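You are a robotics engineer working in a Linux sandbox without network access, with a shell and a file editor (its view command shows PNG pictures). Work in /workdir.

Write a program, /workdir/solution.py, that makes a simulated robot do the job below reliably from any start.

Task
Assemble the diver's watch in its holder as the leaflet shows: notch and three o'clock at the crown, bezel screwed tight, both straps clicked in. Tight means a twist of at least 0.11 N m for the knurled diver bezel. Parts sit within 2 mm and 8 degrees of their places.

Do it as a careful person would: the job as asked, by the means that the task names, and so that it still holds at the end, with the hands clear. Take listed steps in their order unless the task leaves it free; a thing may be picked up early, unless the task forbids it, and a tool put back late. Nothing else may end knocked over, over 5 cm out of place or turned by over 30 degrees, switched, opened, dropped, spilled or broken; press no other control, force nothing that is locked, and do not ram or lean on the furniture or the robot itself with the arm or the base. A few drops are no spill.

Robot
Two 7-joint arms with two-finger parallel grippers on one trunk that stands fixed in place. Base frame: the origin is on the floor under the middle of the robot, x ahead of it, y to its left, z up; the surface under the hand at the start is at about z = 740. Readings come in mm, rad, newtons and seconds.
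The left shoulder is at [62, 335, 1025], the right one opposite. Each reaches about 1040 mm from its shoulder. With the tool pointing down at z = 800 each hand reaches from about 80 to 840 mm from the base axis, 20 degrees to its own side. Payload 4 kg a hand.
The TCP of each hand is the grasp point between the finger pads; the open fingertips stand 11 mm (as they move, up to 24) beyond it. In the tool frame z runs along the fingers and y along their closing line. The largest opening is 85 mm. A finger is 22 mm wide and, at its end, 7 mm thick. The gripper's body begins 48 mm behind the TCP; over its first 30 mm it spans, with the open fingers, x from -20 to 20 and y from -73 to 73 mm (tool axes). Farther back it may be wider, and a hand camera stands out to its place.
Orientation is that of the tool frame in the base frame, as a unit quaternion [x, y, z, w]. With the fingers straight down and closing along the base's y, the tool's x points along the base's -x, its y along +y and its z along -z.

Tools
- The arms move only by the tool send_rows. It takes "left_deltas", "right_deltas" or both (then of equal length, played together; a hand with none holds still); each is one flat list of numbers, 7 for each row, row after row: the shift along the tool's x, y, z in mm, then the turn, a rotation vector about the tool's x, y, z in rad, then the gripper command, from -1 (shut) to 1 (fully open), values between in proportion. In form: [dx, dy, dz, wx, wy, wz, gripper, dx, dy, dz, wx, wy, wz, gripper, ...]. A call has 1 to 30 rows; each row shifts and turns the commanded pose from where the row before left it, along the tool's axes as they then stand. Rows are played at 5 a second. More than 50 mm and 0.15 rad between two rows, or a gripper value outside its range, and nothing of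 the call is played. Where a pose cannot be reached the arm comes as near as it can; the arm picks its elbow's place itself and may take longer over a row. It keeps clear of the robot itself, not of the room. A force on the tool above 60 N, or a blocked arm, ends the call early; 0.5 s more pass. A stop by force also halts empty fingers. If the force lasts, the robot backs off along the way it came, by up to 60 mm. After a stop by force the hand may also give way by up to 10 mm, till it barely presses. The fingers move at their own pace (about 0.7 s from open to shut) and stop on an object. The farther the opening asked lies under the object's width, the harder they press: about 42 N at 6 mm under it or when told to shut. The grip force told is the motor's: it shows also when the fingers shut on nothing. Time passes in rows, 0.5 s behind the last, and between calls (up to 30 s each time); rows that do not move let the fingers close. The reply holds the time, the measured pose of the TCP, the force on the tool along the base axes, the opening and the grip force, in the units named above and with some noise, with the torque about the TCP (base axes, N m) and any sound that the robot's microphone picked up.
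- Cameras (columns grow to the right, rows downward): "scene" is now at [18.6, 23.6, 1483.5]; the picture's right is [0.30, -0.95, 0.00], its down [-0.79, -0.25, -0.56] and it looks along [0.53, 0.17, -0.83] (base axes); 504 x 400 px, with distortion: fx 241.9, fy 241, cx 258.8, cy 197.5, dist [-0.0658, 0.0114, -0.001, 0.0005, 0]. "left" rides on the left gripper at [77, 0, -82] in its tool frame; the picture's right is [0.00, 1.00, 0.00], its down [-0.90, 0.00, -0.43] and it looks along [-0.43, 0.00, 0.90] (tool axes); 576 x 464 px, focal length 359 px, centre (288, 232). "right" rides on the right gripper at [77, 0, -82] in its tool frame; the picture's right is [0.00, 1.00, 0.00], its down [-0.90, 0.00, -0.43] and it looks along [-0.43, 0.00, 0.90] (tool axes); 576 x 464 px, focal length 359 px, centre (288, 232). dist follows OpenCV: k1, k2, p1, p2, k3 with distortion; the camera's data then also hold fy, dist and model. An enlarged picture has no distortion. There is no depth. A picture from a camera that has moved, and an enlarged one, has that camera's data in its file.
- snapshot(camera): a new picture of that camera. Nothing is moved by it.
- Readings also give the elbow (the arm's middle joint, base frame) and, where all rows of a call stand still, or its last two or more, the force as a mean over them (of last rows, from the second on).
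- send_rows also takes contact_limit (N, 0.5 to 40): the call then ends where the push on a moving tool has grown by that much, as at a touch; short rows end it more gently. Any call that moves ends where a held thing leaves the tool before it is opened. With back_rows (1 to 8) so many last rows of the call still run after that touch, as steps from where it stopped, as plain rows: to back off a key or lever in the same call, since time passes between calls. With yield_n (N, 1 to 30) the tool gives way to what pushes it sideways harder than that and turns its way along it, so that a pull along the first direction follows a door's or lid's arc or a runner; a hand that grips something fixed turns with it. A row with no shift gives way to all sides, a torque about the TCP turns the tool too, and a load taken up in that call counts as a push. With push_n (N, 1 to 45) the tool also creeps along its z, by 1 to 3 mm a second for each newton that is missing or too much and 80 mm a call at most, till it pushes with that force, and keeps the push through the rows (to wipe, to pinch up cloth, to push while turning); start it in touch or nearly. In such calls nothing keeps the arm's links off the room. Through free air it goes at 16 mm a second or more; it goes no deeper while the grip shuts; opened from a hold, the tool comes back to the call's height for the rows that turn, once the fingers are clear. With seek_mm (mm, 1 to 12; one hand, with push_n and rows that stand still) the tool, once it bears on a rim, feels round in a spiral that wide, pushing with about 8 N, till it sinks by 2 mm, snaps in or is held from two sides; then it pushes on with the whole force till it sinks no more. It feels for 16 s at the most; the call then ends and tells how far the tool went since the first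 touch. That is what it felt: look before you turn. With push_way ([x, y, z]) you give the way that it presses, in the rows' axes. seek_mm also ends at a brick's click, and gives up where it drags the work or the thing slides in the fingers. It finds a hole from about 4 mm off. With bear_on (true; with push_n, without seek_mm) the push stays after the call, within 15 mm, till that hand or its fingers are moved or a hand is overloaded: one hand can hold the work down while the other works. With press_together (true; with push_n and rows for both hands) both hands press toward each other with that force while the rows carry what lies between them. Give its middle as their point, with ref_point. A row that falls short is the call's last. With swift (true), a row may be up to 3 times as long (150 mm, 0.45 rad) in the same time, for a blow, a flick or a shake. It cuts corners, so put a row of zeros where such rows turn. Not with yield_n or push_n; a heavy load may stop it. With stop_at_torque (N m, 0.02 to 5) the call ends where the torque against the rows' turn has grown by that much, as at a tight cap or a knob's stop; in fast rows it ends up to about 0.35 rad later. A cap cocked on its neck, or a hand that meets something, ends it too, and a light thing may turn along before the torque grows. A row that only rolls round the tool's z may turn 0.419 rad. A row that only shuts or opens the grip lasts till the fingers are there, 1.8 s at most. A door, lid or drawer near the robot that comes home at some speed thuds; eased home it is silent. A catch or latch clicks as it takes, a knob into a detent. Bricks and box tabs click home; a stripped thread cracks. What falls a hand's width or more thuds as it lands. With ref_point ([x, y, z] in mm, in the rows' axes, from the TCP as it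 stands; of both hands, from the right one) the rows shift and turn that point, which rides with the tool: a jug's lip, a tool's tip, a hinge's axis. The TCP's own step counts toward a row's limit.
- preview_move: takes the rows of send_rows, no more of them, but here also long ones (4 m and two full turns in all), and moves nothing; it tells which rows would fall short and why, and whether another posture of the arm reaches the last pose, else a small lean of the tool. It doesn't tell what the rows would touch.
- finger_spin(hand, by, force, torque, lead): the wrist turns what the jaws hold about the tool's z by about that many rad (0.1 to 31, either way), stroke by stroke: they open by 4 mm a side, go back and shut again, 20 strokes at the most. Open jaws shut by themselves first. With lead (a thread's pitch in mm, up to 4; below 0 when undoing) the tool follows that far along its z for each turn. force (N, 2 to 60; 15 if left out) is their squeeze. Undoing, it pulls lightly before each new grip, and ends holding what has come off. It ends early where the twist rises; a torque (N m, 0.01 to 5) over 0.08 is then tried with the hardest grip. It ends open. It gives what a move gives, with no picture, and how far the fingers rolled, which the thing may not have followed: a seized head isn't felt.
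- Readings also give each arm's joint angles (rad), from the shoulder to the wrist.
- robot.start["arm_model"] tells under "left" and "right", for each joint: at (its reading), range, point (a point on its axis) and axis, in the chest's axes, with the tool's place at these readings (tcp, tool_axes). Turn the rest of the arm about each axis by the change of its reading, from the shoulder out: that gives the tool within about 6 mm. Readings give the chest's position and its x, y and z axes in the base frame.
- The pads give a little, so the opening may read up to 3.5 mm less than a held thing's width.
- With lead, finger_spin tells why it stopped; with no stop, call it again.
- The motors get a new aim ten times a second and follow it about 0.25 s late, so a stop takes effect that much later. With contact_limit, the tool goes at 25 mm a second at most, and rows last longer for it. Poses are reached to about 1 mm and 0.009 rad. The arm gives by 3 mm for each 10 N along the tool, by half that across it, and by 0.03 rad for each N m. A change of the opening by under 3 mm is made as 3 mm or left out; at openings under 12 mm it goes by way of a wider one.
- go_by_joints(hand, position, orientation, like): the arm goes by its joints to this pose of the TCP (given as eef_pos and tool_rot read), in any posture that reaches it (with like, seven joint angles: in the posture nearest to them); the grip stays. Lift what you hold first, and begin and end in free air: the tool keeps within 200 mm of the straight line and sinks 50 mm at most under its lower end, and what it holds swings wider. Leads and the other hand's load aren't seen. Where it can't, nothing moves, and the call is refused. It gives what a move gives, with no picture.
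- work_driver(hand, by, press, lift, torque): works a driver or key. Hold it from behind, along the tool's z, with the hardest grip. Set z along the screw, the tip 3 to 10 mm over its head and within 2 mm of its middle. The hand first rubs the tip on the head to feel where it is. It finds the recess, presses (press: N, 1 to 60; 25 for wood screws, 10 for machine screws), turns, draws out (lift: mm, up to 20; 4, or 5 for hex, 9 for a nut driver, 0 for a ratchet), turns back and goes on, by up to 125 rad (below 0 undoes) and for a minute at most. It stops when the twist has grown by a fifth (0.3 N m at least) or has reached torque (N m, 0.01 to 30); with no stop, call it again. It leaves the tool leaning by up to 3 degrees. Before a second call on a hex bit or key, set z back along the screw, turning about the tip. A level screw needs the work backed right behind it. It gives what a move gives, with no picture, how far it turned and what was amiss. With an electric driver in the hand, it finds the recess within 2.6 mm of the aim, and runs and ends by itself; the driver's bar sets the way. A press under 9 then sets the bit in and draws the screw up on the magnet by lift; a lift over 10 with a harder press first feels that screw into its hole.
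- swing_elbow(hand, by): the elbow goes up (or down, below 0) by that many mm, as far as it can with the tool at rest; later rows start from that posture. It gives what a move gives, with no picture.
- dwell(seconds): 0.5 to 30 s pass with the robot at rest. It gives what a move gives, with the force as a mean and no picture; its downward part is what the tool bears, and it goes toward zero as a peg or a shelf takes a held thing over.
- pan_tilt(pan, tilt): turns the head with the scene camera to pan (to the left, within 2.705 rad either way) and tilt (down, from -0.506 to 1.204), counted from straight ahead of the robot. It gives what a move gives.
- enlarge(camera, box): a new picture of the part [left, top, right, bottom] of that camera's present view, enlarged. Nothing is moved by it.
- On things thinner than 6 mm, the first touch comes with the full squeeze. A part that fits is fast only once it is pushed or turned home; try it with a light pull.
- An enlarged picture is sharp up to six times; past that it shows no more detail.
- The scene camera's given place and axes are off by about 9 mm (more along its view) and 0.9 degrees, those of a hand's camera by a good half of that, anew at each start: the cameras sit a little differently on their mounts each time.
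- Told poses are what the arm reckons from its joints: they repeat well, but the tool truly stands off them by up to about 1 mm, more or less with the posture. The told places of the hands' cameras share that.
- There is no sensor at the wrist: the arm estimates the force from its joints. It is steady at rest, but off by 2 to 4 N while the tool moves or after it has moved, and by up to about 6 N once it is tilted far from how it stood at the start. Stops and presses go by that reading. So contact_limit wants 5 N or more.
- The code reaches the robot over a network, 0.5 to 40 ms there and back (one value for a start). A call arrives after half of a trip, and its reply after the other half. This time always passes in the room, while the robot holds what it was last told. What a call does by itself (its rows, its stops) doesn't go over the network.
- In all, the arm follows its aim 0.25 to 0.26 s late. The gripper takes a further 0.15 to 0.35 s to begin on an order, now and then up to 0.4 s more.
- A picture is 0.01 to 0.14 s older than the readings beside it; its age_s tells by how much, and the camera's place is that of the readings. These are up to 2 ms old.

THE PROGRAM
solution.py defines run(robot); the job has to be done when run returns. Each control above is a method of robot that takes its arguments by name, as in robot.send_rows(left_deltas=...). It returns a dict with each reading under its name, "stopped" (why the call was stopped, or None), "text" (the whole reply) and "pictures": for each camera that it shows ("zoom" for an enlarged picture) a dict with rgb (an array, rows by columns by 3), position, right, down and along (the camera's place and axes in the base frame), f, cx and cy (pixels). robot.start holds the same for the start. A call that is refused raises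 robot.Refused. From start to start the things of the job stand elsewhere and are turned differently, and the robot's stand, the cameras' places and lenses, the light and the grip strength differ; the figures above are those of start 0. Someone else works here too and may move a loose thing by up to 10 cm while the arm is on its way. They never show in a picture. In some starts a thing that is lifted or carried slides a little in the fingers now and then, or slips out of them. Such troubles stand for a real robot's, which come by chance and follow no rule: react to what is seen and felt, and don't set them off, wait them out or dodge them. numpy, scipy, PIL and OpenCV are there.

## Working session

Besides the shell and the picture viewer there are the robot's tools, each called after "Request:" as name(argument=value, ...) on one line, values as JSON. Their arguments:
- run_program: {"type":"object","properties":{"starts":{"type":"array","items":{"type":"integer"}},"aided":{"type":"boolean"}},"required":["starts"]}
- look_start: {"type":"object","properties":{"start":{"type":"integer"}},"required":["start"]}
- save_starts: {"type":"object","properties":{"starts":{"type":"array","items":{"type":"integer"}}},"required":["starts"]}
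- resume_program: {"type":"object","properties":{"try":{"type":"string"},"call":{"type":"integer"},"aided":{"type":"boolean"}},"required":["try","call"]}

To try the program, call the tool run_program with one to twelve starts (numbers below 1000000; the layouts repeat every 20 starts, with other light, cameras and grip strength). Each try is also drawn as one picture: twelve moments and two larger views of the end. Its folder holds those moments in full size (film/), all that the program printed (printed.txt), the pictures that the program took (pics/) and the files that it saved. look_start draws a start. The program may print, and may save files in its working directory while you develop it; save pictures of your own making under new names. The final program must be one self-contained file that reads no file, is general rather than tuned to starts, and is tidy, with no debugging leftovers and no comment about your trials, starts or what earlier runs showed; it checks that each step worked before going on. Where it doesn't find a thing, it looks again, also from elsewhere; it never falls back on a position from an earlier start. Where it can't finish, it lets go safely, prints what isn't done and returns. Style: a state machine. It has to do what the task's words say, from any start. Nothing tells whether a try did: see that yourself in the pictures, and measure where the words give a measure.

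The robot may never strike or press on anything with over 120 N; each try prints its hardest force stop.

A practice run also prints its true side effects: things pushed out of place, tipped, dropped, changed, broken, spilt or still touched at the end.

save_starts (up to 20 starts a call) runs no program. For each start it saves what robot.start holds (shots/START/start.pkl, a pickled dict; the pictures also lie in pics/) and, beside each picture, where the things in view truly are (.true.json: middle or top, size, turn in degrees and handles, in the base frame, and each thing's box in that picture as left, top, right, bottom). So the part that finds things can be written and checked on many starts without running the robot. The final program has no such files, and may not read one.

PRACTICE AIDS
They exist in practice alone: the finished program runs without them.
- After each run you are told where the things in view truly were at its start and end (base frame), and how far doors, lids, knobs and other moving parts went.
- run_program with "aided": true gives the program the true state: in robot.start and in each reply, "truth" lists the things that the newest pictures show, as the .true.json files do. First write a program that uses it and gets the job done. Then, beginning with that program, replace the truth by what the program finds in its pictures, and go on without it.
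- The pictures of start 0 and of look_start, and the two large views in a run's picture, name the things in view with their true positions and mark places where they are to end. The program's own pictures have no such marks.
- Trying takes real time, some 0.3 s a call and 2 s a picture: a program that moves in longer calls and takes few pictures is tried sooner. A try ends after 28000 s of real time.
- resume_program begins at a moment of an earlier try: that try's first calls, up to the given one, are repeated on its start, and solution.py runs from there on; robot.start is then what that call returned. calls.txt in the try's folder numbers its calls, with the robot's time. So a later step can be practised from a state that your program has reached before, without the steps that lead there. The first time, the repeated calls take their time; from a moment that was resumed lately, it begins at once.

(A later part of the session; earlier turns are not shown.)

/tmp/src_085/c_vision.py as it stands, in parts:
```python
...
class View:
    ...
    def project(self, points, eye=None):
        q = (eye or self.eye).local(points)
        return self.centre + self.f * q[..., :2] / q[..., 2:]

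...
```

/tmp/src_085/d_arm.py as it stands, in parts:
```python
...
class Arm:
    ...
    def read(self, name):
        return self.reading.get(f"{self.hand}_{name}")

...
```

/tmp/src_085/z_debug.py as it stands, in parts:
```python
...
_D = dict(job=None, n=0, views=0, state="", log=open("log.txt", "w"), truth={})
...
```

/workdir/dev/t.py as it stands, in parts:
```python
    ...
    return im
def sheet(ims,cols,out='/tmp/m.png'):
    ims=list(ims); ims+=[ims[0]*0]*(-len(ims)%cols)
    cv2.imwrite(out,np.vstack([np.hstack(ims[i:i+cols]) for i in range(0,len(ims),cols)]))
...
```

```bash
cd /workdir; cat > /tmp/sh.py <<'E'
import sys,cv2,numpy as np
run=sys.argv[1]; ims=[]
for n in sys.argv[2:]:
    im=cv2.imread(f'/workdir/runs/{run}/pics/{int(n):03d}_zoom.png'); im=cv2.resize(im,(400,int(400*im.shape[0]/im.shape[1])))
    t=np.zeros((400,400,3),np.uint8); t[:min(400,im.shape[0])]=im[:400]
    cv2.putText(t,n,(5,20),0,0.7,(0,255,255),2); ims.append(t)
while len(ims)%4: ims.append(np.zeros_like(ims[0]))
cv2.imwrite('/tmp/m.png',np.vstack([np.hstack(ims[i:i+4]) for i in range(0,len(ims),4)]))
E
python3 /tmp/sh.py 085_start262 57 60 64 90 93 101 103 118 120 125 147 156; cat src/d_arm.py
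```

```text
# ---------------------------------------------------------------- the arm

DOWN = np.diag([1.0, -1.0, -1.0])      # fingers down, the camera on the side of +x
UPRIGHT_REACH = (245.0, 705.0)         # nearer to the shoulder or farther from it, the hand has to lean
WRIST_TURN = 140.0                     # how far to either side of the arm's direction the camera can stand
WRIST_TO_TIPS = 330.0
SMALL_STEP = 2.3                       # the shortest step that the arm follows well


def closing_along(bearing):
    """To which side the camera stands when the fingers close along a bearing."""
    return wrap(bearing + 115, 180) - 25


class Trouble(Exception):
    """Something did not go as planned."""


class Arm:
    """An arm with its gripper and camera. Keeps track of the pose that it has commanded."""

    def __init__(self, robot, hand):
        self.robot, self.hand, self.reading, self.heard = robot, hand, robot.start, ""
        self.aim = self.tool
        self.set_out = self.aim.p             # where the last move began
        self.opening = min(self.width, 85.0)
        chest = Pose(robot.start["chest position"], np.array(robot.start["chest axes"]).T)
        self.shoulder = chest(robot.start["arm_model"][hand]["point"][1])
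        picture = robot.start["pictures"][hand]
        self.told_mount = self.tool.inverse() * self.camera_of(picture)
        self.camera = Camera(self.told_mount)
        self.frame = np.array(picture["rgb"].shape[1::-1])
        self.focus, self.centre = picture["f"], np.array([picture["cx"], picture["cy"]])

    def read(self, name):
        return self.reading.get(f"{self.hand}_{name}")

    @staticmethod
    def camera_of(picture):
        axes = np.c_[picture["right"], picture["down"], picture["along"]]
        return Pose(picture["position"], Rotation.from_matrix(axes).as_matrix())

    @property
    def tool(self):
        return Pose(self.read("eef_pos"), Rotation.from_quat(self.read("tool_rot")).as_matrix())

    @property
    def width(self):
        return self.read("width")

    @property
    def tips(self):
        return self.tool([0, 0, tip_length(self.width)])

    @property
    def force(self):
        return np.array(self.read("mean force") or self.read("wrist_force"))

    @property
    def twist(self):
        return self.read("moment")[2]

    @property
    def holds(self):
        return self.read("grip_force") > 2.5 and self.width > 3

    def call(self, control, **arguments):
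        reply = getattr(self.robot, control)(**arguments)
        self.heard += "".join(line for line in reply["text"].splitlines() if line.startswith("heard"))
        if "left_eef_pos" in reply:
            self.reading = reply
        return reply

    def bearing(self, pose):
        """To which side of the hand the camera stands, within the range that the wrist can turn through."""
        middle = -15 if self.hand == "left" else 50
        return wrap(pose.yaw - middle) + middle

    def azimuth(self, point):
        return bearing_of(np.subtract(point[:2], self.shoulder[:2]))

    def lean(self, point):
        """How far the fingers have to tip outwards to reach a point."""
        away = math.dist(point[:2], self.shoulder[:2])
        return math.degrees(math.asin(np.clip((away - np.clip(away, *UPRIGHT_REACH)) / WRIST_TO_TIPS, -0.5, 0.5)))

    def over(self, tips, side, width, pitch=0):
        """The tool's pose with the fingertips at a point and the camera to that side.

        With a pitch the fingers point that much towards the side, and their low corners are at the point.
        """
        azimuth = self.azimuth(tips)
        if pitch:
            return Pose(tips, turn(z=side) @ turn(y=-pitch) @ DOWN) * Pose((11, 0, -tip_length(width)))
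        axes = turn(z=azimuth) @ turn(y=-self.lean(tips)) @ turn(z=side - azimuth) @ DOWN
        return Pose(tips, axes) * Pose((0, 0, -tip_length(width)))

    def way_to(self, goal, step, turn_step):
        """Evenly spaced poses from the commanded one to a goal, turning the way that the wrist can."""
        start, sides = self.aim, (self.bearing(self.aim), self.bearing(goal))
        first, last = turn(z=-sides[0]) @ start.R, turn(z=-sides[1]) @ goal.R
        nod = Rotation.from_matrix(last @ first.T).as_rotvec(degrees=True)
        count = math.ceil(max(np.linalg.norm(goal.p - start.p) / step,
                              (abs(sides[1] - sides[0]) + np.linalg.norm(nod)) / turn_step, 0.5))
        return [Pose(start.p + share * (goal.p - start.p),
                     turn(z=sides[0] + share * (sides[1] - sides[0])) @ turn(*(share * nod)) @ first)
                for share in np.arange(1, count + 1) / count]

    def rows_to(self, goal, step, turn_step):
        for pose in self.way_to(goal, step, turn_step):
            change, self.aim = self.aim.inverse() * pose, pose
            yield [*change.p, *Rotation.from_matrix(change.R).as_rotvec()]

    def move(self, *goals, step=25.0, turn_step=8.0, rest=1, may_stop=False, **options):
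        """Go through the goals, then stand still for some rows. Tells whether the move was stopped."""
        self.set_out = self.aim.p
        rows = [row for goal in goals for row in self.rows_to(goal, step, turn_step)] + [[0] * 6] * rest
        fell_short = False
        for first in range(0, len(rows), 30):
            numbers = [float(v) for row in rows[first:first + 30] for v in (*row, self.opening / 42.5 - 1)]
            reply = self.call("send_rows", **{f"{self.hand}_deltas": numbers}, **options)
            if reply["stopped"]:
                self.aim = self.tool
                if may_stop:
                    return True
                raise Trouble(reply["stopped"])
            fell_short |= "out of reach" in reply["text"]
        if fell_short:
            miss, self.aim = self.aim.inverse() * self.tool, self.tool
            if not may_stop and (np.linalg.norm(miss.p) > 4 or Rotation.from_matrix(miss.R).magnitude() > 0.05):
                raise Trouble("the place is out of reach")
        return False

    def cross_to(self, goal):
        """Move in legs, and raise the elbow whenever a turn of the hand has swung it out towards the wall."""
        outside = self.hand == "left" and max(self.aim.p[1], goal.p[1]) > self.shoulder[1]
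        for leg in self.way_to(goal, *((100, 24) if outside else (1000, 48))):
            elbow = Pose(self.shoulder, turn(z=self.azimuth(self.tool.p))).local(self.read("elbow"))
            if elbow[1] > (12 if outside else 20) and self.hand == "left" and self.tool.tilt < 30:
                self.call("swing_elbow", hand=self.hand, by=40)
            self.move(leg)

    def swing_to(self, goal):
        """Go by the joints, into the posture that has the elbow up and so away from any wall."""
        azimuth = math.radians(self.azimuth(goal.p))
        posture = [-azimuth, 0.4, 0, 1.8, 0, 1, azimuth - math.radians(self.bearing(goal))]
        stopped = self.call("go_by_joints", hand=self.hand, position=goal.p.tolist(), like=posture,
                            orientation=Rotation.from_matrix(goal.R).as_quat().tolist())["stopped"]
        self.aim = self.tool
        if stopped:
            raise Trouble(stopped)
        self.move(rest=2)

    def waiting_by(self, point):
        """A pose with the fingers down, out of the other hand's way, from which to turn and point at that place."""
        return self.over([point[0] - 80, self.shoulder[1], point[2] + 60], 0, 0)

    def stand_up(self, point):
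        """If the fingers point sideways at that place, draw them back and turn them down."""
        if self.tool.tilt > 45:
            self.move(self.tool * Pose((0, 0, -60)), step=10, may_stop=True)
            self.cross_to(self.waiting_by(point))

    def shift(self, by, **options):
        return self.move(self.aim.shifted(by), **options)

    def relax(self):
        """Stop pushing: command the pose that the hand has."""
        self.move(Pose(self.tool.p, self.aim.R), step=4, may_stop=True)

    def rise(self, by):
        """Straight up, gently when it is not far."""
        if by > 1:
            self.shift(UP * by, step=6 if by < 40 else 12, rest=0)

    def open_to(self, width):
        if abs(width - self.opening) > 0.1:
            self.opening = float(np.clip(width, 0, 85))
            if self.move(rest=3, may_stop=True):
                self.move(rest=3, may_stop=True)

    def land(self, goal, within=0.3, askew=2.0, back=UP):
        """Come to a pose exactly: each approach scatters a little, so repeat it until one is good."""
        tips = [0, 0, tip_length(self.width)]
        short = 0
        for attempt in range(12):
            self.move(goal.shifted(3 * back), goal, step=6)
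            miss, turned = self.tool(tips) - goal(tips), wrap(self.tool.yaw - goal.yaw)
            if max(math.hypot(*miss[:2]) / within, abs(turned) / askew) < 1 + attempt / 12 and abs(miss[2]) < 0.4:
                return
            short = short + 1 if miss @ back > 1 else 0
            if short > 2 or miss @ back > 2.5 and self.force @ back > 3:
                break
            share = max(0.3, 0.8 / (attempt + 1))
            self.aim = Pose(self.aim.p + share * miss, turn(z=share * turned) @ self.aim.R)
        if np.linalg.norm(miss) > 1:
            raise Trouble("something is in the way of the hand")

    def feel(self, way, depth, limit):
        """Step along a way until the push has grown to the limit. Returns the push."""
        self.move(rest=2)
        idle, push, count = self.force, 0.0, math.ceil(depth / SMALL_STEP)
        for _ in range(count):
            self.shift(way * SMALL_STEP, rest=2)
            push = (idle - self.force) @ way
            if push > limit:
                break
        return push

    def picture(self, corner, share):
        """An enlarged picture of a share of the camera's view, from that corner on."""
        corner = np.clip(corner, 0, (1 - share) * self.frame)
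        bounds = [round(v) for v in (*corner, *(corner + share * self.frame))]
        picture = self.call("enlarge", camera=self.hand, box=bounds)["pictures"]["zoom"]
        axes = self.camera_of(picture).R @ self.told_mount.R.T
        return View(self.camera, picture, Pose(self.tool.p, axes), self.width)

    def look(self, point, size):
        """An enlarged picture that shows at least size mm round a point."""
        seen = (self.tool * self.camera.mount).local(point)
        share = np.clip(self.focus * size / seen[2] / self.frame[1], 1 / 6, 1)
        return self.picture(self.centre + self.focus * seen[:2] / seen[2] - share * self.frame / 2, share)

    def unwind(self):
        """Lift the empty hand and give the arm its usual posture."""
        self.shift(UP * max(0, TABLE_Z + 150 - self.tips[2]), step=12, may_stop=True)
        self.open_to(85)
        self.swing_to(self.over(self.tips + UP * 30, 0, 85))

    def look_down_from(self, eye):
        """Enlarged pictures that together show all there is under a place, bar the strip behind the fingers."""
        self.rise(TABLE_Z + 150 - self.tips[2])
        self.open_to(85)
        self.swing_to(Pose(eye, turn(z=-90) @ DOWN) * self.told_mount.inverse())
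        views = [self.picture(self.frame * [across, down], 0.38) for down in (0, 0.36) for across in (0, 0.31, 0.62)]
        self.swing_to(self.over([*eye[:2], TABLE_Z + 180], 0, 85))
        return views

    def park(self):
        """Up and out of the other hand's way, to its own side."""
        self.rise(TABLE_Z + 260 - self.tips[2])
        self.cross_to(Pose([self.aim.p[0], 1.15 * self.shoulder[1], self.aim.p[2]], self.aim.R))
```

View /tmp/m.png

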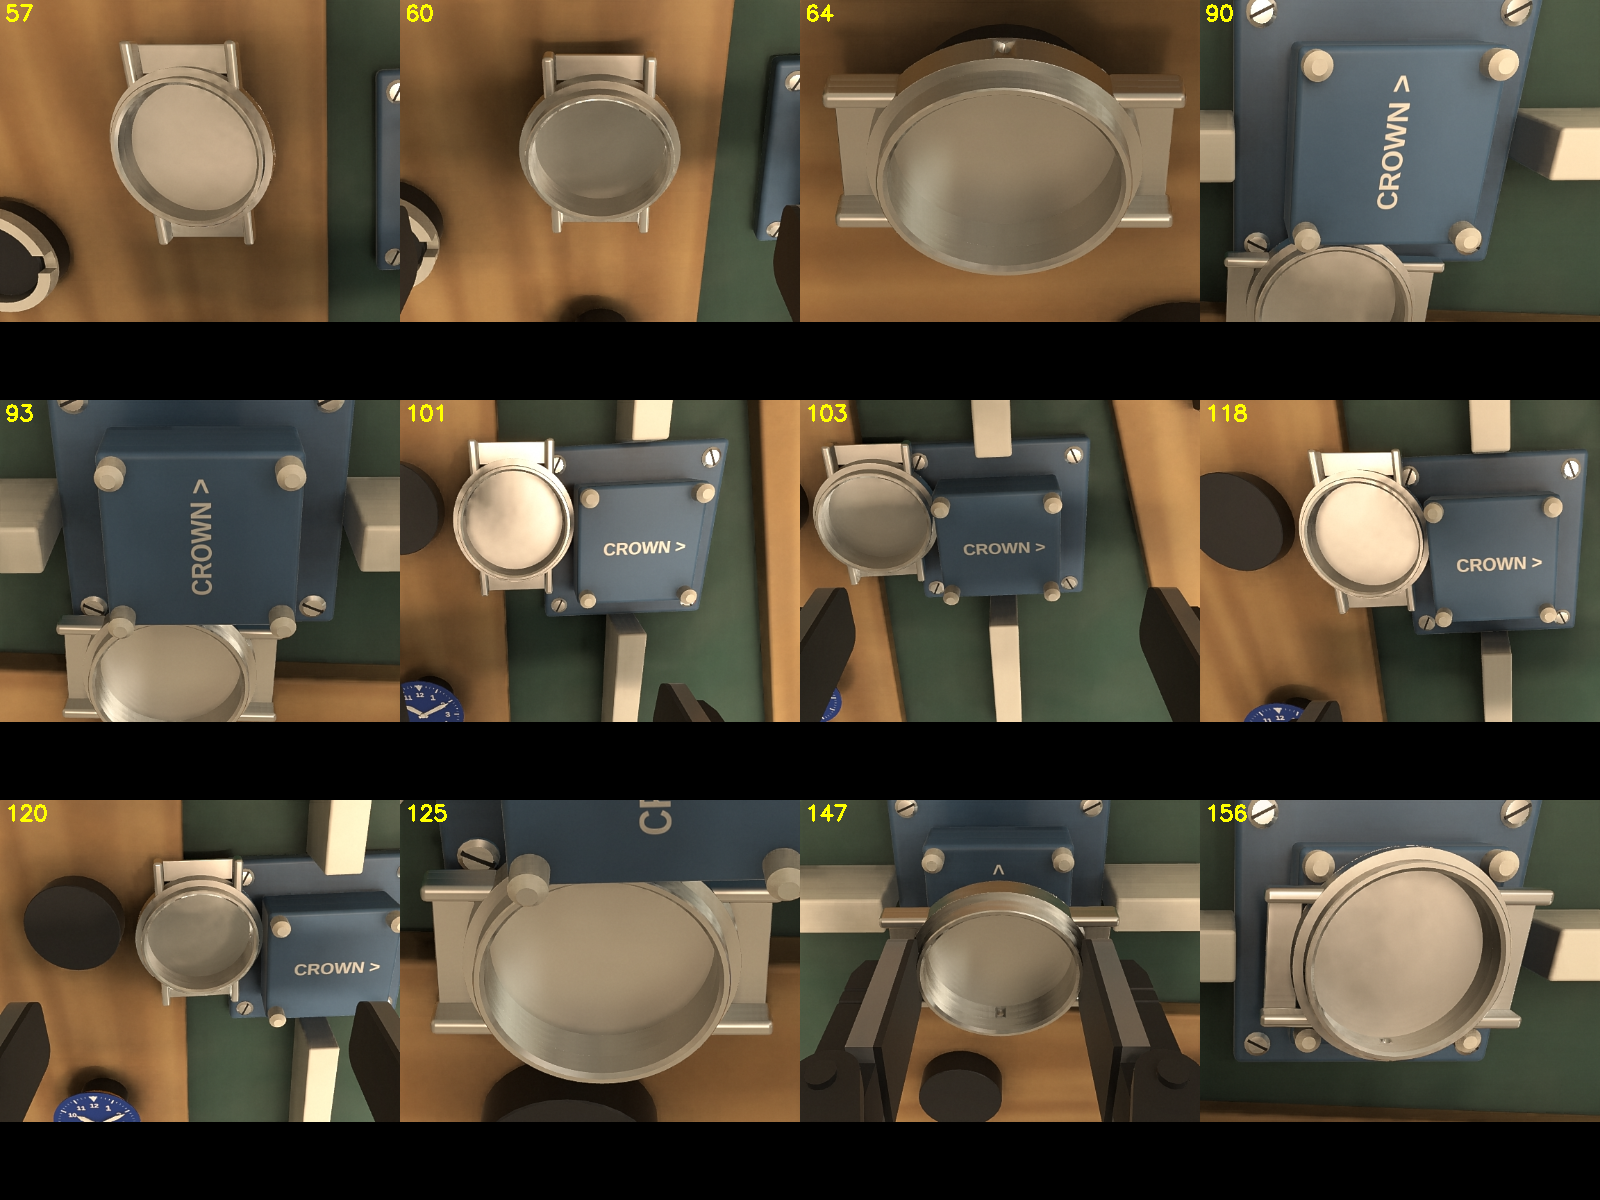

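```bash
cd /workdir; python3 /tmp/sh.py 085_start262 158 165 167 171 190 193 197 217; sed -n 130,190p runs/085_start262/calls.txt | tr '\n' ';' | sed 's/ s send_rows//g'; echo; grep -n -A22 "def hole_is_ahead" src/c_vision.py; grep -n -A30 "^def tip_length\|^class Relief" src/a_geometry.py src/b_things.py | cut -c1-150 | head -90; cat src/z_debug.py | sed -n 1,166p | grep -n "def \|^_" 
```

```text
130 252.7;131 252.7 s enlarge;132 254.0;133 254.1 s enlarge;134 255.9;135 258.2;136 263.1 s go_by_joints;137 264.1;138 266.0;139 266.0 s enlarge;140 267.4;141 267.4 s enlarge;142 299.4;143 301.3;144 301.3 s enlarge;145 302.7 s swing_elbow;146 304.7;147 306.6;148 308.5;149 310.5;150 312.2;151 313.4;152 314.5;153 316.2;154 317.4;155 318.3;156 319.9;157 322.6;158 324.3;159 328.8 s go_by_joints;160 329.7;161 331.6;162 331.7 s enlarge;163 333.0;164 333.1 s enlarge;165 365.0;166 367.0;167 367.0 s enlarge;168 368.3 s swing_elbow;169 370.1;170 371.8;171 373.5;172 375.3;173 377.0;174 378.1;175 379.3;176 380.4;177 382.5;178 383.6;179 384.6;180 386.1;181 388.8;182 390.4;183 393.6 s go_by_joints;184 394.6;185 396.5;186 396.6 s enlarge;187 397.9;188 397.9 s enlarge;189 429.9;190 431.8;
331:def hole_is_ahead(view, case):
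332-    """Seen from its +x side, a case shows the crown's hole either in its near outer wall or its far inner one."""
333-    along, z = np.meshgrid(np.arange(-8, 8.01, 0.1), np.arange(3.3, 5.6, 0.1))
334-    marked = []
335-    for radius, half in ((23.4, 2.6), (-19.45, 1.6)):
336-        wall = np.dstack([radius * np.cos(along / radius), radius * np.sin(along / radius), z])
337-        patch = cv2.remap(view.rgb, np.float32(view.project(case(wall))), None, cv2.INTER_LINEAR)
338-        rough = np.abs(gaussian_filter1d(patch, 2.5, axis=1, order=2)).mean((0, 2)) + 0.03
339-        marked.append(rough[np.abs(along[0]) < half].mean() / rough[np.abs(along[0]) > half + 1].mean())
340-    return marked[0] > marked[1]
341-
342-
343-def changes(before, after, middle, expected):
344-    """A map of where wide views from one outlook differ, bar at each expected (thing, pose), and where they do most."""
345-    for old, new in zip(before, after):       # each picture has its own exposure
346-        new.raw = new.raw * np.float32(np.median((old.raw + 1.0) / (new.raw + 1.0), axis=(0, 1)))
347-    old, new = (Plan(views, middle, SURVEY_SPAN, 0.8) for views in (before, after))
348-    was, now, near = np.log(old.image + 15), np.log(new.image + 15), np.ones((3, 3))
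349-    changed = ramp(np.maximum(now - cv2.dilate(was, near), cv2.erode(was, near) - now).max(2), 0.06, 0.2)
350-    corner, counts = new.cells(changed)[0, 0], np.uint8(old.seen & new.seen)
351-    bodies = [(thing.solids, pose, 0.4 * min(thing.covers)) for thing, pose in expected]
352-    for solids, pose, shadow in bodies + [([finger], after[0].tool, 10) for finger in fingers(after[0].width)]:
353-        points = outline(solids, pose, new.eye, 2)[0]
src/a_geometry.py:195:class Relief:
src/a_geometry.py-196-    """How high the bodies, each (solids, pose), stand over every square millimetre round a point on the ground."""
src/a_geometry.py-197-
src/a_geometry.py-198-    SPAN = 400
src/a_geometry.py-199-
src/a_geometry.py-200-    def __init__(self, middle, bodies):
src/a_geometry.py-201-        self.corner, self.ground = middle[:2] - self.SPAN, middle[2]
src/a_geometry.py-202-        self.heights = np.full((2 * self.SPAN, 2 * self.SPAN), self.ground)
src/a_geometry.py-203-        for solids, pose in bodies:
src/a_geometry.py-204-            points = pose(faces(solids, 0.6))
src/a_geometry.py-205-            np.maximum.at(self.heights, self.cells(points), points[:, 2])
src/a_geometry.py-206-
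src/a_geometry.py-207-    def cells(self, points):
src/a_geometry.py-208-        cells = np.clip(points[..., :2] - self.corner, 0, 2 * self.SPAN - 1).astype(int)
src/a_geometry.py-209-        return cells[..., 0], cells[..., 1]
src/a_geometry.py-210-
src/a_geometry.py-211-    def under(self, points):
src/a_geometry.py-212-        return self.heights[self.cells(points)]
src/a_geometry.py-213-
src/a_geometry.py-214-    def lift(self, points):
src/a_geometry.py-215-        """How far points have to be raised to be clear of everything."""
src/a_geometry.py-216-        return max(0.0, (self.under(points) - points[..., 2]).max())
src/a_geometry.py-217-
src/a_geometry.py-218-
--
src/b_things.py:155:def tip_length(width):
src/b_things.py-156-    """How far the fingertips stand beyond the TCP at an opening."""
src/b_things.py-157-    return 57.15 * math.sqrt(1 - (width / 114.3 - 0.096) ** 2) - 33.1
src/b_things.py-158-
src/b_things.py-159-
src/b_things.py-160-def finger_ends(width, room=0.0):
src/b_things.py-161-    """Points in the lower part of both fingers, in the tool frame, and on their way to opening by more room."""
src/b_things.py-162-    points = []
src/b_things.py-163-    for back, half, thick in FINGER:
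src/b_things.py-164-        x, y = grid(-half - 0.5, half + 0.5, width / 2, (width + room) / 2 + thick + 0.5, 1.5 + back / 20)
src/b_things.py-165-        points += [np.c_[x, side * y, np.full_like(x, tip_length(width) - back)] for side in (-1, 1)]
src/b_things.py-166-    return np.vstack(points)
src/b_things.py-167-
src/b_things.py-168-
src/b_things.py-169-def fingers(width):
src/b_things.py-170-    """Both fingers in the tool frame, a little oversize: they hide what is behind them."""
src/b_things.py-171-    inner, tip = width / 2 - 0.3, tip_length(width) + 1.2
src/b_things.py-172-    return [solid for side in (-1, 1) for solid in (
src/b_things.py-173-        box(-11.6, 11.6, *sorted((side * inner, side * (inner + 8.5))), -80, tip),
src/b_things.py-174-        box(-15, 15, *sorted((side * (inner + 5), side * (inner + 35))), -80, tip - 30))]
src/b_things.py-175-
src/b_things.py-176-
6:_D = dict(job=None, n=0, views=0, state="", log=open("log.txt", "w"), truth={})
7:def _log(*a):
9:def _ps(p): return "%s yaw %.1f tilt %.1f" % (p.p, p.yaw, p.tilt)
10:def _rel(p):
13:_call = Arm.call
14:def _dcall(self, control, **k):
32:_picture = Arm.picture
33:def _dpicture(self, *a):
41:_fit = fit
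42:def fit(views, thing, pose, doubt, others=(), about=None):
48:_turned = turned_to_key
49:def turned_to_key(views, thing, pose):
51:_calibrate = calibrate
52:def calibrate(camera, told, holder, sightings):
57:_survey = survey
58:def survey(views, things, middle, taken, bounds=(-np.inf, np.inf), changed=None):
64:_land = Arm.land
65:def _dland(self, goal, *a, **k):
72:_P = lambda p: None if p is None else (p.p, p.R)
73:_Q = lambda p: None if p is None else Pose(*p)
74:def _snap(j, name):
79:def _restore(robot, d):
81:    def init(a, robot, hand):
99:def _resume(b):
103:def _wrap(name):
105:    def g(self):
117:_best = Assembly.best_grip
118:def _dbest(self):
124:def _stress(drops=1, only=range(9), seed=0):
126:    def cross_to(a, goal):
140:def _flip(only=(0, 1, 2, 6)):
142:    def p(j):
149:_leave = Assembly.leave
150:def _dleave(j):
160:def _resume_any(bs):
163:    def go(robot):
```

View /tmp/m.png

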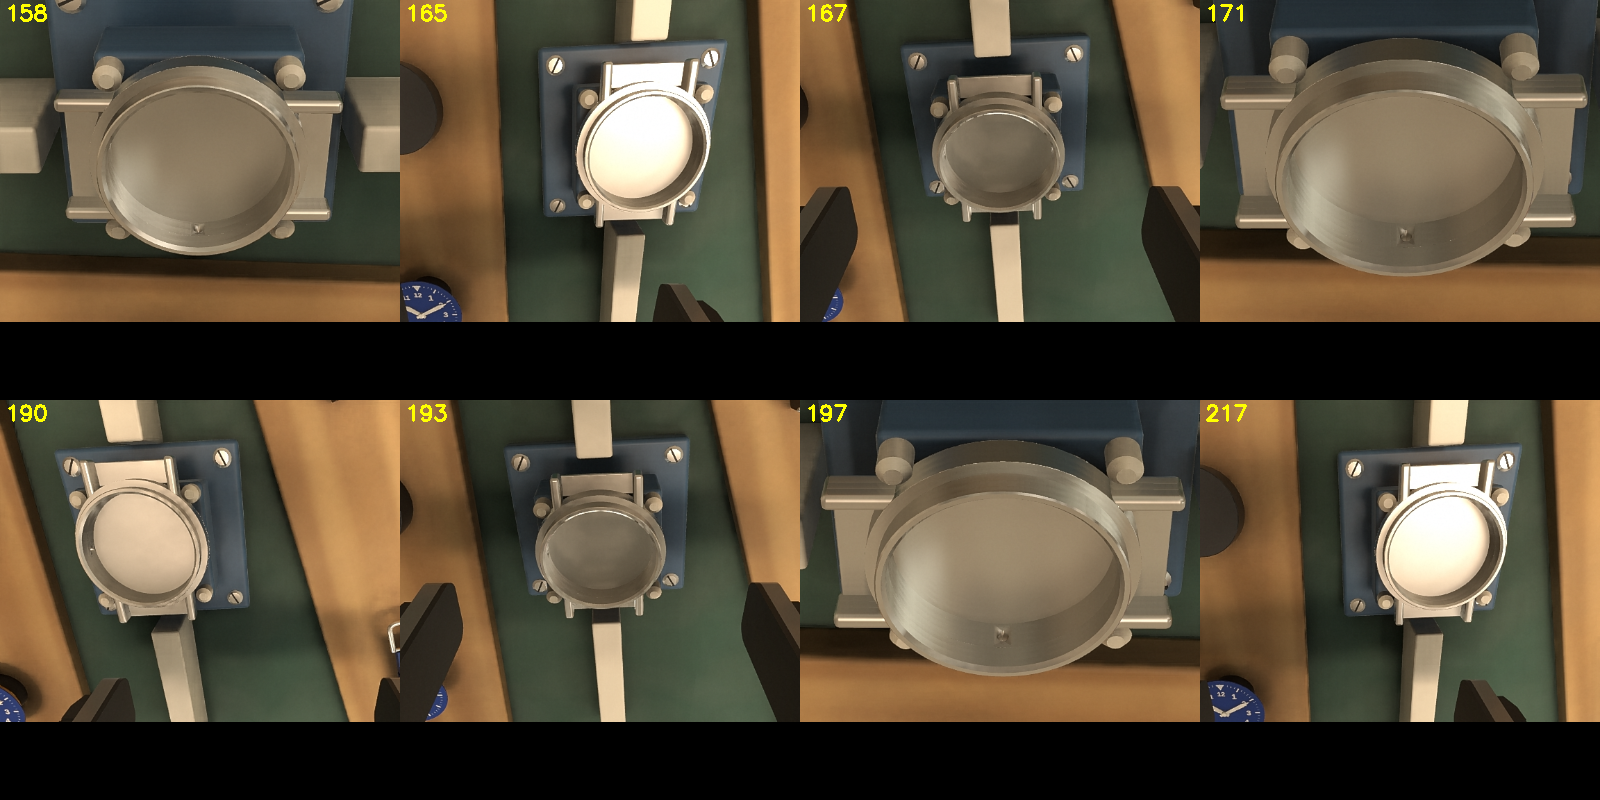

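```bash
cd /workdir; sed -n 1,166p src/z_debug.py; cat dev/j.py | head -50
```

```text
# ======== development only ========
import pickle as _pk, time as _time, traceback as _tb
np.set_printoptions(suppress=True, precision=2, linewidth=200)
_D = dict(job=None, n=0, views=0, state="", log=open("log.txt", "w"), truth={})
def _log(*a):
    print(*a, file=_D["log"], flush=True)
def _ps(p): return "%s yaw %.1f tilt %.1f" % (p.p, p.yaw, p.tilt)
def _rel(p):
    j = _D["job"]
    return _ps(j.holder.inverse() * p) if j and j.holder else _ps(p)
_call = Arm.call
def _dcall(self, control, **k):
    r = _call(self, control, **k); _D["n"] += 1
    extra = [x for x in r["text"].splitlines() if x.startswith(("heard", "stopped")) or "leant" in x or "out of reach" in x and control == "send_rows"]
    if extra: _log("      !", _D["n"], control, [x[:160] for x in extra])
    if control == "send_rows" and _D["state"] in ("CLICK", "TIGHTEN", "SLIDE_IN", "LAY_ON", "CENTRE", "SQUARE", "NUDGE", "FEEL", "DRAG", "STIR", "SHOVE") and _D["job"].holder:
        h = _D["job"].holder
        _log("      .", _D["n"], "tips", h.local(self.tips), "b %.1f" % wrap(self.tool.yaw - h.yaw), "F", self.force @ h.R, "Mz", self.twist, "w", self.width, self.read("grip_force"))
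    if control != "enlarge" and _D["state"] == "TURN_OVER":
        _log("      .", _D["n"], self.hand, "tips", self.tips, "z", self.tool.R[:, 2], "off %.1f" % np.linalg.norm(self.tool.p - self.aim.p), "F", self.force, "w", self.width, self.read("grip_force"), self.read("joint angles"), self.read("elbow"))
    if "left_elbow" in r and r["left_elbow"][1] > _D.get("elbow", 300) + 10:
        _D["elbow"] = r["left_elbow"][1]; _log("      elbow", r["left_elbow"], self.tool.p, r["left_joint angles"])
    for t in r.get("truth", []):
        if any(w in t["name"] for w in ("diver", "casing", "dial movement", "orange dial", "parts board")):
            v = (t["centre"], t["yaw"], t["tilt"], t["foot_top_z"])
            if _D["truth"].get(t["name"]) != v:
                _D["truth"][t["name"]] = v; _log("      T", t["name"], *v)
    return r
Arm.call = _dcall
_picture = Arm.picture
def _dpicture(self, *a):
    v = _picture(self, *a); _D["views"] += 1; v.id = _D["views"]
    j = _D["job"]; P = lambda p: None if p is None else (p.p, p.R)
    _pk.dump(dict(rgb=v.raw, f=v.f, centre=v.centre, tool=P(v.tool), width=v.width, mount=P(v.camera.mount), gain=v.camera.gain.copy(),
                  state=_D["state"], step=len(STEPS) - len(j.steps), holder=P(j.holder), case=P(j.case), held=P(j.held), part=P(j.part), truth=dict(_D["truth"])),
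             open("v%03d.pkl" % v.id, "wb"))
    return v
Arm.picture = _dpicture
_fit = fit
def fit(views, thing, pose, doubt, others=(), about=None):
    p, met = _fit(views, thing, pose, doubt, others, about)
    d = (about or pose).inverse() * p * pose.inverse() * (about or pose)
    _log("    fit", thing.name, [v.id for v in views], _rel(p), "met %.2f" % met, "moved", d.p, Rotation.from_matrix(d.R).as_rotvec(degrees=True))
    _pk.dump((thing.name, [v.id for v in views], (p.p, p.R), met, (pose.p, pose.R), doubt, [(t.name, (q.p, q.R)) for t, q in others], about and (about.p, about.R), _D["state"]), open("fits.pkl", "ab"))
    return p, met
_turned = turned_to_key
def turned_to_key(views, thing, pose):
    r = _turned(views, thing, pose); _log("    key", thing.name, "%.2f" % r[1]); return r
_calibrate = calibrate
def calibrate(camera, told, holder, sightings):
    h, miss = _calibrate(camera, told, holder, sightings)
    d = told.inverse() * camera.mount
    _log("    cal", d.p, Rotation.from_matrix(d.R).as_rotvec(degrees=True), _ps(h), "miss %.2f" % miss)
    return h, miss
_survey = survey
def survey(views, things, middle, taken, bounds=(-np.inf, np.inf), changed=None):
    r = _survey(views, things, middle, taken, bounds, changed)
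    if changed is not None: _log("    stray", _D["job"].stray)
    if changed is not None: cv2.imwrite("changed%03d.png" % views[0].id, np.uint8(changed * 255))
    for t, ps_ in r.items(): _log("    survey", t.name, [(*np.round(p.p[:2]).tolist(), round(p.yaw)) for p in ps_])
    return r
_land = Arm.land
def _dland(self, goal, *a, **k):
    n = _D["n"]
    try: _land(self, goal, *a, **k)
    finally:
        t = [0, 0, tip_length(self.width)]
        _log("    land", _D["n"] - n, self.tool(t) - goal(t), "yaw %.2f" % wrap(self.tool.yaw - goal.yaw), "F", self.force)
Arm.land = _dland
_P = lambda p: None if p is None else (p.p, p.R)
_Q = lambda p: None if p is None else Pose(*p)
def _snap(j, name):
    a = j.arm
    _pk.dump(dict(n=_D["n"], state=name, step=len(STEPS) - len(j.steps), holder=_P(j.holder), case=_P(j.case), part=_P(j.part), held=_P(j.held), placed=j.placed,
                  places={t.name: [_P(p) for p in ps] for t, ps in j.places.items()}, aim=_P(a.aim), opening=a.opening, shoulder=a.shoulder, told=_P(a.told_mount), mount=_P(a.camera.mount),
                  gain=a.camera.gain.copy(), frame=a.frame, focus=a.focus, centre=a.centre, heard=a.heard, boards=[(BOARDS.index(b), _P(p)) for b, p in j.boards], grip3=j.grip and (_P(j.grip.tool), j.grip.width, _P(j.grip.part), _P(j.grip.laid), j.grip.waist and vars(j.grip.waist), j.grip.grounded), troubles=j.troubles, lost_at=_P(j.lost_at), tries={k.name: v for k, v in j.tries.items() if k.name != name}), open("snap.pkl", "ab"))
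def _restore(robot, d):
    _init = Arm.__init__
    def init(a, robot, hand):
        a.robot, a.hand, a.reading, a.heard = robot, hand, robot.start, d["heard"]
        if hand == "right":
            a.shoulder = d["shoulder"] * [1, -1, 1]
            if "right_eef_pos" in robot.start: a.aim, a.opening = a.tool, min(85, a.width)
            return
        a.aim, a.opening, a.shoulder, a.told_mount = _Q(d["aim"]) or a.tool, d["opening"], d["shoulder"], _Q(d["told"])
        a.camera = Camera(_Q(d["mount"])); a.camera.gain = d["gain"] if "gain" in d else 1.08 / d["white"]; a.frame, a.focus, a.centre = d["frame"], d["focus"], d["centre"]
    Arm.__init__ = init
    j = Assembly(robot); _D["n"] = d["n"]; _D["job"] = j
    j.steps = STEPS[d["step"]:]; j.calibrated = True; j.arm.set_out = j.arm.aim.p
    j.holder, j.case, j.part, j.held, j.placed = _Q(d["holder"]), _Q(d["case"]), _Q(d["part"]), _Q(d["held"]), d["placed"]
    by = {t.name: t for t in SURVEY_ORDER + [HOLDER]}
    j.places = {by[k]: [_Q(p) for p in v] for k, v in d["places"].items()}
    j.tries = Counter({State[k]: v for k, v in d["tries"].items()})
    j.boards = [(BOARDS[i], _Q(p)) for i, p in d.get("boards", [])]; j.troubles = d.get("troubles", 0); j.lost_at = _Q(d.get("lost_at"))
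    g = d.get("grip3"); j.grip = g and Grip(_Q(g[0]), g[1], _Q(g[2]), _Q(g[3]), g[4] and Waist(**g[4]), g[5])
    return j
def _resume(b):
    import base64
    d = _D["snap"] = _pk.loads(base64.b64decode(b))
    return lambda robot: _restore(robot, d).run(State[d["state"]])
def _wrap(name):
    f = getattr(Assembly, name.lower())
    def g(self):
        _D["job"], _D["state"] = self, name
        _snap(self, name)
        if _D.get("stop") == (name, len(STEPS) - len(self.steps)): return State.END
        _log("%s %s  call %d t %.0f cpu %.0f w %.1f/%.1f" % (name, self.step.thing.name if self.steps else "", _D["n"], self.arm.reading["time_s"], _time.process_time(), self.arm.width, self.arm.reading["left_grip_force"]),
             ("holder " + _ps(self.holder)) if name == "FIND" and len(self.steps) == 9 else "")
        try: return f(self)
        except Exception as e:
            _log("  TROUBLE", repr(e)); raise
    setattr(Assembly, name.lower(), g)
for _s in State:
    if hasattr(Assembly, _s.name.lower()): _wrap(_s.name)
_best = Assembly.best_grip
def _dbest(self):
    x = _best(self)
    if x: _log("    grip of", "part", _ps(self.part), "side %.0f" % x.tool.yaw, "tips", x.tool([0, 0, tip_length(x.width)]) - self.part.p, "w %.1f" % x.width, "FACE" if not x.waist else "pitch %d" % x.waist.pitch, "aside" if x.laid else "", "grounded", x.grounded)
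    else: _log("    grip of none, part", _ps(self.part))
    return x
Assembly.best_grip = _dbest
def _stress(drops=1, only=range(9), seed=0):
    rng = np.random.default_rng(seed + int(_time.time())); done = Counter(); cross = Arm.cross_to
    def cross_to(a, goal):
        j = _D["job"]; n = len(STEPS) - len(j.steps)
        if j.held is None or _D["state"] not in ("SET_DOWN", "SLIDE_IN", "LAY_ON") or done[n] >= drops or n not in only: return cross(a, goal)
        done[n] += 1; j.troubles = 0
        way = a.way_to(goal, 25, 8); k = int(rng.integers(0, max(1, len(way) - 1)))
        rows = list(a.rows_to(goal, 25, 8))[:k + 3]
        _log("  DROP at row", k, "of", len(way))
        a.opening, a.set_out = a.width - 3, way[0].p
        a.call("send_rows", left_deltas=[float(v) for i, r in enumerate(rows) for v in (*r, ((j.grip.width + 8) if i >= k else j.grip.width - j.step.squeeze) / 42.5 - 1)])
        a.opening, a.aim = j.grip.width + 8, a.tool
        a.move(rest=3, may_stop=True)
        raise Trouble("dropped on purpose")
    Arm.cross_to = cross_to

def _flip(only=(0, 1, 2, 6)):
    done = set(); pick = Assembly.pick
    def p(j):
        n = len(STEPS) - len(j.steps); s = pick(j)
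        if n in only and n not in done and s is j.step.put:
            done.add(n); j.troubles = 1; j.tries[State.RECOVER] += 1; _log("  FLIP"); return State.TURN_OVER
        return s
    Assembly.pick = p

_leave = Assembly.leave
def _dleave(j):
    if not j.steps and j.arm.width > 20:
        for step in STEPS[7:]:
            seat = j.case * Pose(step.seat)
            views = j.views_of((seat.p + j.holder.p) / 2 + UP * 6, j.holder.yaw, 70 + abs(step.seat[1]))
            p, met = fit(views, step.thing, seat, step.thing.doubt(1.5, .8, 1, 3), [w for w in j.watch if w[0] is not step.thing])
            _log("  FINAL", step.thing.name, _ps(seat.inverse() * p), "%.2f" % met)
    return _leave(j)
Assembly.leave = _dleave

def _resume_any(bs):
    import base64
    ds = [_pk.loads(base64.b64decode(b)) for b in bs]
    def go(robot):
        d = min(ds, key=lambda d: math.dist(d["aim"][0], robot.start["left_eef_pos"]) + abs(d.get("t", robot.start["time_s"]) - robot.start["time_s"]))
        _restore(robot, d).run(State[d["state"]])
    return go
# offline Assembly from a snapshot
import sys,pickle,glob,time
for f in sorted(glob.glob('/workdir/src/[a-e]_*.py')): exec(compile(open(f).read(),f,'exec'))
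exec(open('/workdir/dev/t.py').read().split('\n',2)[2])
S0=pickle.load(open('/workdir/shots/0/start.pkl','rb'))
class FakeRobot: start=S0
def snaps(run):
    out=[]
    with open(glob.glob(f'/workdir/runs/{run}*/snap.pkl')[0],'rb') as f:
        while True:
            try: out.append(pickle.load(f))
            except EOFError: return out
def job(d):
    j=Assembly(FakeRobot); j.steps=STEPS[d['step']:]; j.arm.shoulder=d['shoulder']
    j.holder,j.case,j.part=PP(d['holder']),PP(d['case']),PP(d['part'])
    j.places={BY[k]:[PP(p) for p in v] for k,v in d['places'].items()}; j.boards=[(BOARDS[i],PP(p)) for i,p in d['boards']]
    return j
def relief_im(j,marks=(),s=2,half=(170,290)):
    r=j.relief(); h=r.heights; im=cv2.applyColorMap(np.uint8(np.clip((h-738)*6,0,255)),cv2.COLORMAP_TURBO); im=cv2.resize(im,None,fx=s,fy=s,interpolation=cv2.INTER_NEAREST)
    for P,c in marks:
        for p in P: cv2.circle(im,tuple(int(v) for v in ((p[:2]-r.corner)*s)[::-1]),1,c,-1)
    return im[(400-half[0])*s:(400+half[0])*s,(400-half[1])*s:(400+half[1])*s][::-1,::-1].copy()
```

```bash
cd /workdir; cat >> src/z_debug.py <<'E'

def _reverse():
    hole, n = hole_is_ahead, [0]
    def wrong(view, case):
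        n[0] += 1
        return hole(view, case) != (n[0] == 1)
    globals()["hole_is_ahead"] = wrong
    _D["stop"] = ("FIND", 1)
E
dev/build.sh '_reverse(); MAX_TROUBLES = 4'; cat dev/t.py | head -30
cat > /tmp/hm.py <<'E'
exec(open('/workdir/dev/j.py').read())
import os,re
def marks(view, case):
    along, z = np.meshgrid(np.arange(-8, 8.01, 0.1), np.arange(3.3, 5.6, 0.1))
    marked = []
    for radius, half in ((23.4, 2.6), (-19.45, 1.6)):
        wall = np.dstack([radius * np.cos(along / radius), radius * np.sin(along / radius), z])
        patch = cv2.remap(view.rgb, np.float32(view.project(case(wall))), None, cv2.INTER_LINEAR)
        rough = np.abs(gaussian_filter1d(patch, 2.5, axis=1, order=2)).mean((0, 2)) + 0.03
        marked.append(rough[np.abs(along[0]) < half].mean() / rough[np.abs(along[0]) > half + 1].mean())
    return marked
E
ls -d runs/0[67]* runs/08[0-4]* | sed 's/_start.*//' | uniq -c | tr '\n' ' '
```

```text
2186 solution.py
import sys,pickle,glob,time
for f in sorted(glob.glob('/workdir/src/[a-c]_*.py')): exec(compile(open(f).read(),f,'exec'))
np.set_printoptions(suppress=True,precision=2,linewidth=200)
M0=np.array([[0,-0.903,-0.431],[1,0,0],[0,-0.431,0.903]]); M0=Rotation.from_matrix(M0).as_matrix()
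def camera0(cal=True):
    c=np.array([-6.552,2.876,6.963,0.017,-0.433,-0.203])
    m=Pose([76.9,0,-81.5],M0)
    return Camera(m.changed(c) if cal else m)
def mkview(cam,pic,rd):
    C=Rotation.from_matrix(np.c_[pic['right'],pic['down'],pic['along']]).as_matrix()
    return View(cam,pic,Pose(rd.get('left_eef_pos',pic['position']-C@M0.T@[76.9,0,-81.5]),C@M0.T),rd.get('left_width',85))
def load(cam,f):
    pic,rd=pickle.load(open(f if f.startswith('/') else '/workdir/runs/'+f.replace('/','_start0/')+'.pkl','rb'))
    return mkview(cam,pic,rd)
def draw(v,items,s=1.5,text=''):
    im=cv2.resize(v.raw[...,::-1].copy(),None,fx=s,fy=s,interpolation=cv2.INTER_CUBIC)
    for it in items:
        th,pose=it[:2]
        P,T=v.edges(th,pose,0.7,it[2] if len(it)>2 else ())
        for u in (v.project(P)+.5)*s-.5: cv2.circle(im,tuple(np.rint(u*8).astype(int)),7,(0,0,255),-1,cv2.LINE_AA,3)
    cv2.putText(im,text,(5,16),0,0.55,(0,255,255),1,cv2.LINE_AA)
    return im
def sheet(ims,cols,out='/tmp/m.png'):
    ims=list(ims); ims+=[ims[0]*0]*(-len(ims)%cols)
    cv2.imwrite(out,np.vstack([np.hstack(ims[i:i+cols]) for i in range(0,len(ims),cols)]))
def ps(p): return '%s yaw %.2f tilt %.2f'%(p.p,p.yaw,p.tilt)
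NAMES={'steel diver case':CASE,'notched casing ring':RING,'blue dial movement':MOVEMENT,'stemmed diver crown':CROWN,'orange dial ring':DIAL_RING,'thick diver crystal':CRYSTAL,'knurled diver bezel':BEZEL,'short diver strap':SHORT_STRAP,'long diver strap':LONG_STRAP}
def rect(v,pose,x0,x1,y0,y1,z,px=0.05,step=1,text=''):
    X,Y=np.meshgrid(np.arange(x0,x1,px)+px/2,np.arange(y1,y0,-px)-px/2)
    uv=v.project(pose(np.dstack([X,Y,X*0+z]))).astype(np.float32)
     10 runs/060       6 runs/061       6 runs/062      10 runs/063       6 runs/064       6 runs/065      10 runs/066      11 runs/067       6 runs/068       2 runs/069       2 runs/070      10 runs/071       2 runs/072       4 runs/073       1 runs/074       1 runs/075       4 runs/076      12 runs/077       1 runs/078       1 runs/079       1 runs/080       1 runs/081       1 runs/082       1 runs/083      12 runs/084 
```

Request:
run_program(starts=[262,263], aided=true)

```text
start 262: the program ran to its end; ended at 364 s after 187 calls; force stops 0; side effects: none; picture: runs/086_start262/film.png
truly, at the start (base frame, mm): steel diver case middle [537.0, 247.0, 765.0], turned -93.0 degrees; notched casing ring middle [503.0, 322.0, 761.0], turned -93.0 degrees; blue dial movement middle [444.0, 251.0, 763.0], turned -93.0 degrees; stemmed diver crown middle [571.0, 78.0, 763.0], turned -74.0 degrees; orange dial ring middle [393.0, 327.0, 760.0], turned -93.0 degrees; thick diver crystal middle [354.0, 255.0, 761.0], turned -93.0 degrees; knurled diver bezel middle [592.0, 4.0, 763.0], turned -74.0 degrees; short diver strap middle [440.0, 35.0, 762.0], turned -74.0 degrees; long diver strap middle [457.0, -35.0, 761.0], turned -74.0 degrees; case parts board middle [451.0, 287.0,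 750.0], turned -93.0 degrees; strap parts board middle [491.0, 12.0, 752.0], turned -74.0 degrees; clock battery middle [407.0, -227.0, 761.0], turned -90.0 degrees; rubber shaft washer middle [407.0, -305.0, 760.0], turned -90.0 degrees; washer board middle [407.0, -315.0, 750.0], turned -90.0 degrees; brass shaft washer middle [407.0, -360.0, 760.0], turned -90.0 degrees
truly, at the end (base frame, mm): steel diver case middle [519.0, 155.0, 770.0], turned -90.0 degrees; notched casing ring middle [503.0, 322.0, 761.0], turned -93.0 degrees; blue dial movement middle [444.0, 251.0, 763.0], turned -93.0 degrees; stemmed diver crown middle [571.0, 78.0, 763.0], turned -74.0 degrees; orange dial ring middle [393.0, 327.0, 760.0], turned -93.0 degrees; thick diver crystal middle [354.0, 255.0, 761.0], turned -93.0 degrees; knurled diver bezel middle [592.0, 4.0, 763.0], turned -74.0 degrees; short diver strap middle [440.0, 35.0, 762.0], turned -74.0 degrees; long diver strap middle [457.0, -35.0, 761.0], turned -74.0 degrees; strap parts board middle [491.0, 12.0, 752.0], turned -74.0 degrees; case parts board middle [451.0, 287.0, 750.0], turned -93.0 degrees; knurled shaft nut middle [407.0, -415.0, 762.0], turned -90.0 degrees; brass shaft washer middle [407.0, -360.0, 760.0], turned -90.0 degrees; rubber shaft washer middle [407.0, -305.0, 760.0], turned -90.0 degrees; leaflet middle [836.0, 73.0, 873.0], turned -101.0 degrees; washer board middle [407.0, -315.0, 750.0], turned -90.0 degrees
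CHECK, case: the crown's hole is on the wrong side
PICK, case: the fingers did not get hold of it
PICK, case: the fingers did not get hold of it

start 263: the program ran to its end; ended at 403 s after 190 calls; force stops 0; side effects: none; picture: runs/086_start263/film.png
truly, at the start (base frame, mm): steel diver case middle [619.0, 285.0, 765.0], turned -96.0 degrees; notched casing ring middle [588.0, 362.0, 761.0], turned -96.0 degrees; blue dial movement middle [526.0, 294.0, 763.0], turned -96.0 degrees; stemmed diver crown middle [608.0, 32.0, 763.0], turned -101.0 degrees; orange dial ring middle [479.0, 373.0, 760.0], turned -96.0 degrees; thick diver crystal middle [437.0, 303.0, 761.0], turned -96.0 degrees; knurled diver bezel middle [592.0, -44.0, 763.0], turned -101.0 degrees; short diver strap middle [472.0, 54.0, 762.0], turned -101.0 degrees; long diver strap middle [455.0, -16.0, 761.0], turned -101.0 degrees; strap parts board middle [506.0, 10.0, 752.0], turned -101.0 degrees; clock battery middle [407.0, -227.0, 761.0], turned -90.0 degrees; rubber shaft washer middle [407.0, -305.0, 760.0], turned -90.0 degrees; case parts board middle [535.0, 330.0, 750.0], turned -96.0 degrees; washer board middle [407.0, -315.0, 750.0], turned -90.0 degrees; brass shaft washer middle [407.0, -360.0, 760.0], turned -90.0 degrees; blue dial pan middle [570.0, -330.0, 760.0], turned -90.0 degrees
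truly, at the end (base frame, mm): steel diver case middle [521.0, 155.0, 770.0], turned 89.0 degrees; notched casing ring middle [588.0, 362.0, 761.0], turned -96.0 degrees; blue dial movement middle [526.0, 294.0, 763.0], turned -96.0 degrees; stemmed diver crown middle [608.0, 32.0, 763.0], turned -101.0 degrees; orange dial ring middle [479.0, 373.0, 760.0], turned -96.0 degrees; thick diver crystal middle [437.0, 303.0, 761.0], turned -96.0 degrees; knurled diver bezel middle [592.0, -44.0, 763.0], turned -101.0 degrees; short diver strap middle [472.0, 54.0, 762.0], turned -101.0 degrees; long diver strap middle [455.0, -16.0, 761.0], turned -101.0 degrees; strap parts board middle [506.0, 10.0, 752.0], turned -101.0 degrees; case parts board middle [535.0, 330.0, 750.0], turned -96.0 degrees; knurled shaft nut middle [407.0, -415.0, 762.0], turned -90.0 degrees; brass shaft washer middle [407.0, -360.0, 760.0], turned -90.0 degrees; rubber shaft washer middle [407.0, -305.0, 760.0], turned -90.0 degrees; washer board middle [407.0, -315.0, 750.0], turned -90.0 degrees; clock battery middle [407.0, -227.0, 761.0], turned -90.0 degrees
CHECK, case: the crown's hole is on the wrong side
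PICK, case: the fingers did not get hold of it
PICK, case: the fingers did not get hold of it
PICK, case: the fingers did not get hold of it
PICK, case: the fingers did not get hold of it
Not done: case, casing ring, movement, crown, dial ring, crystal, bezel, short strap, long strap
```

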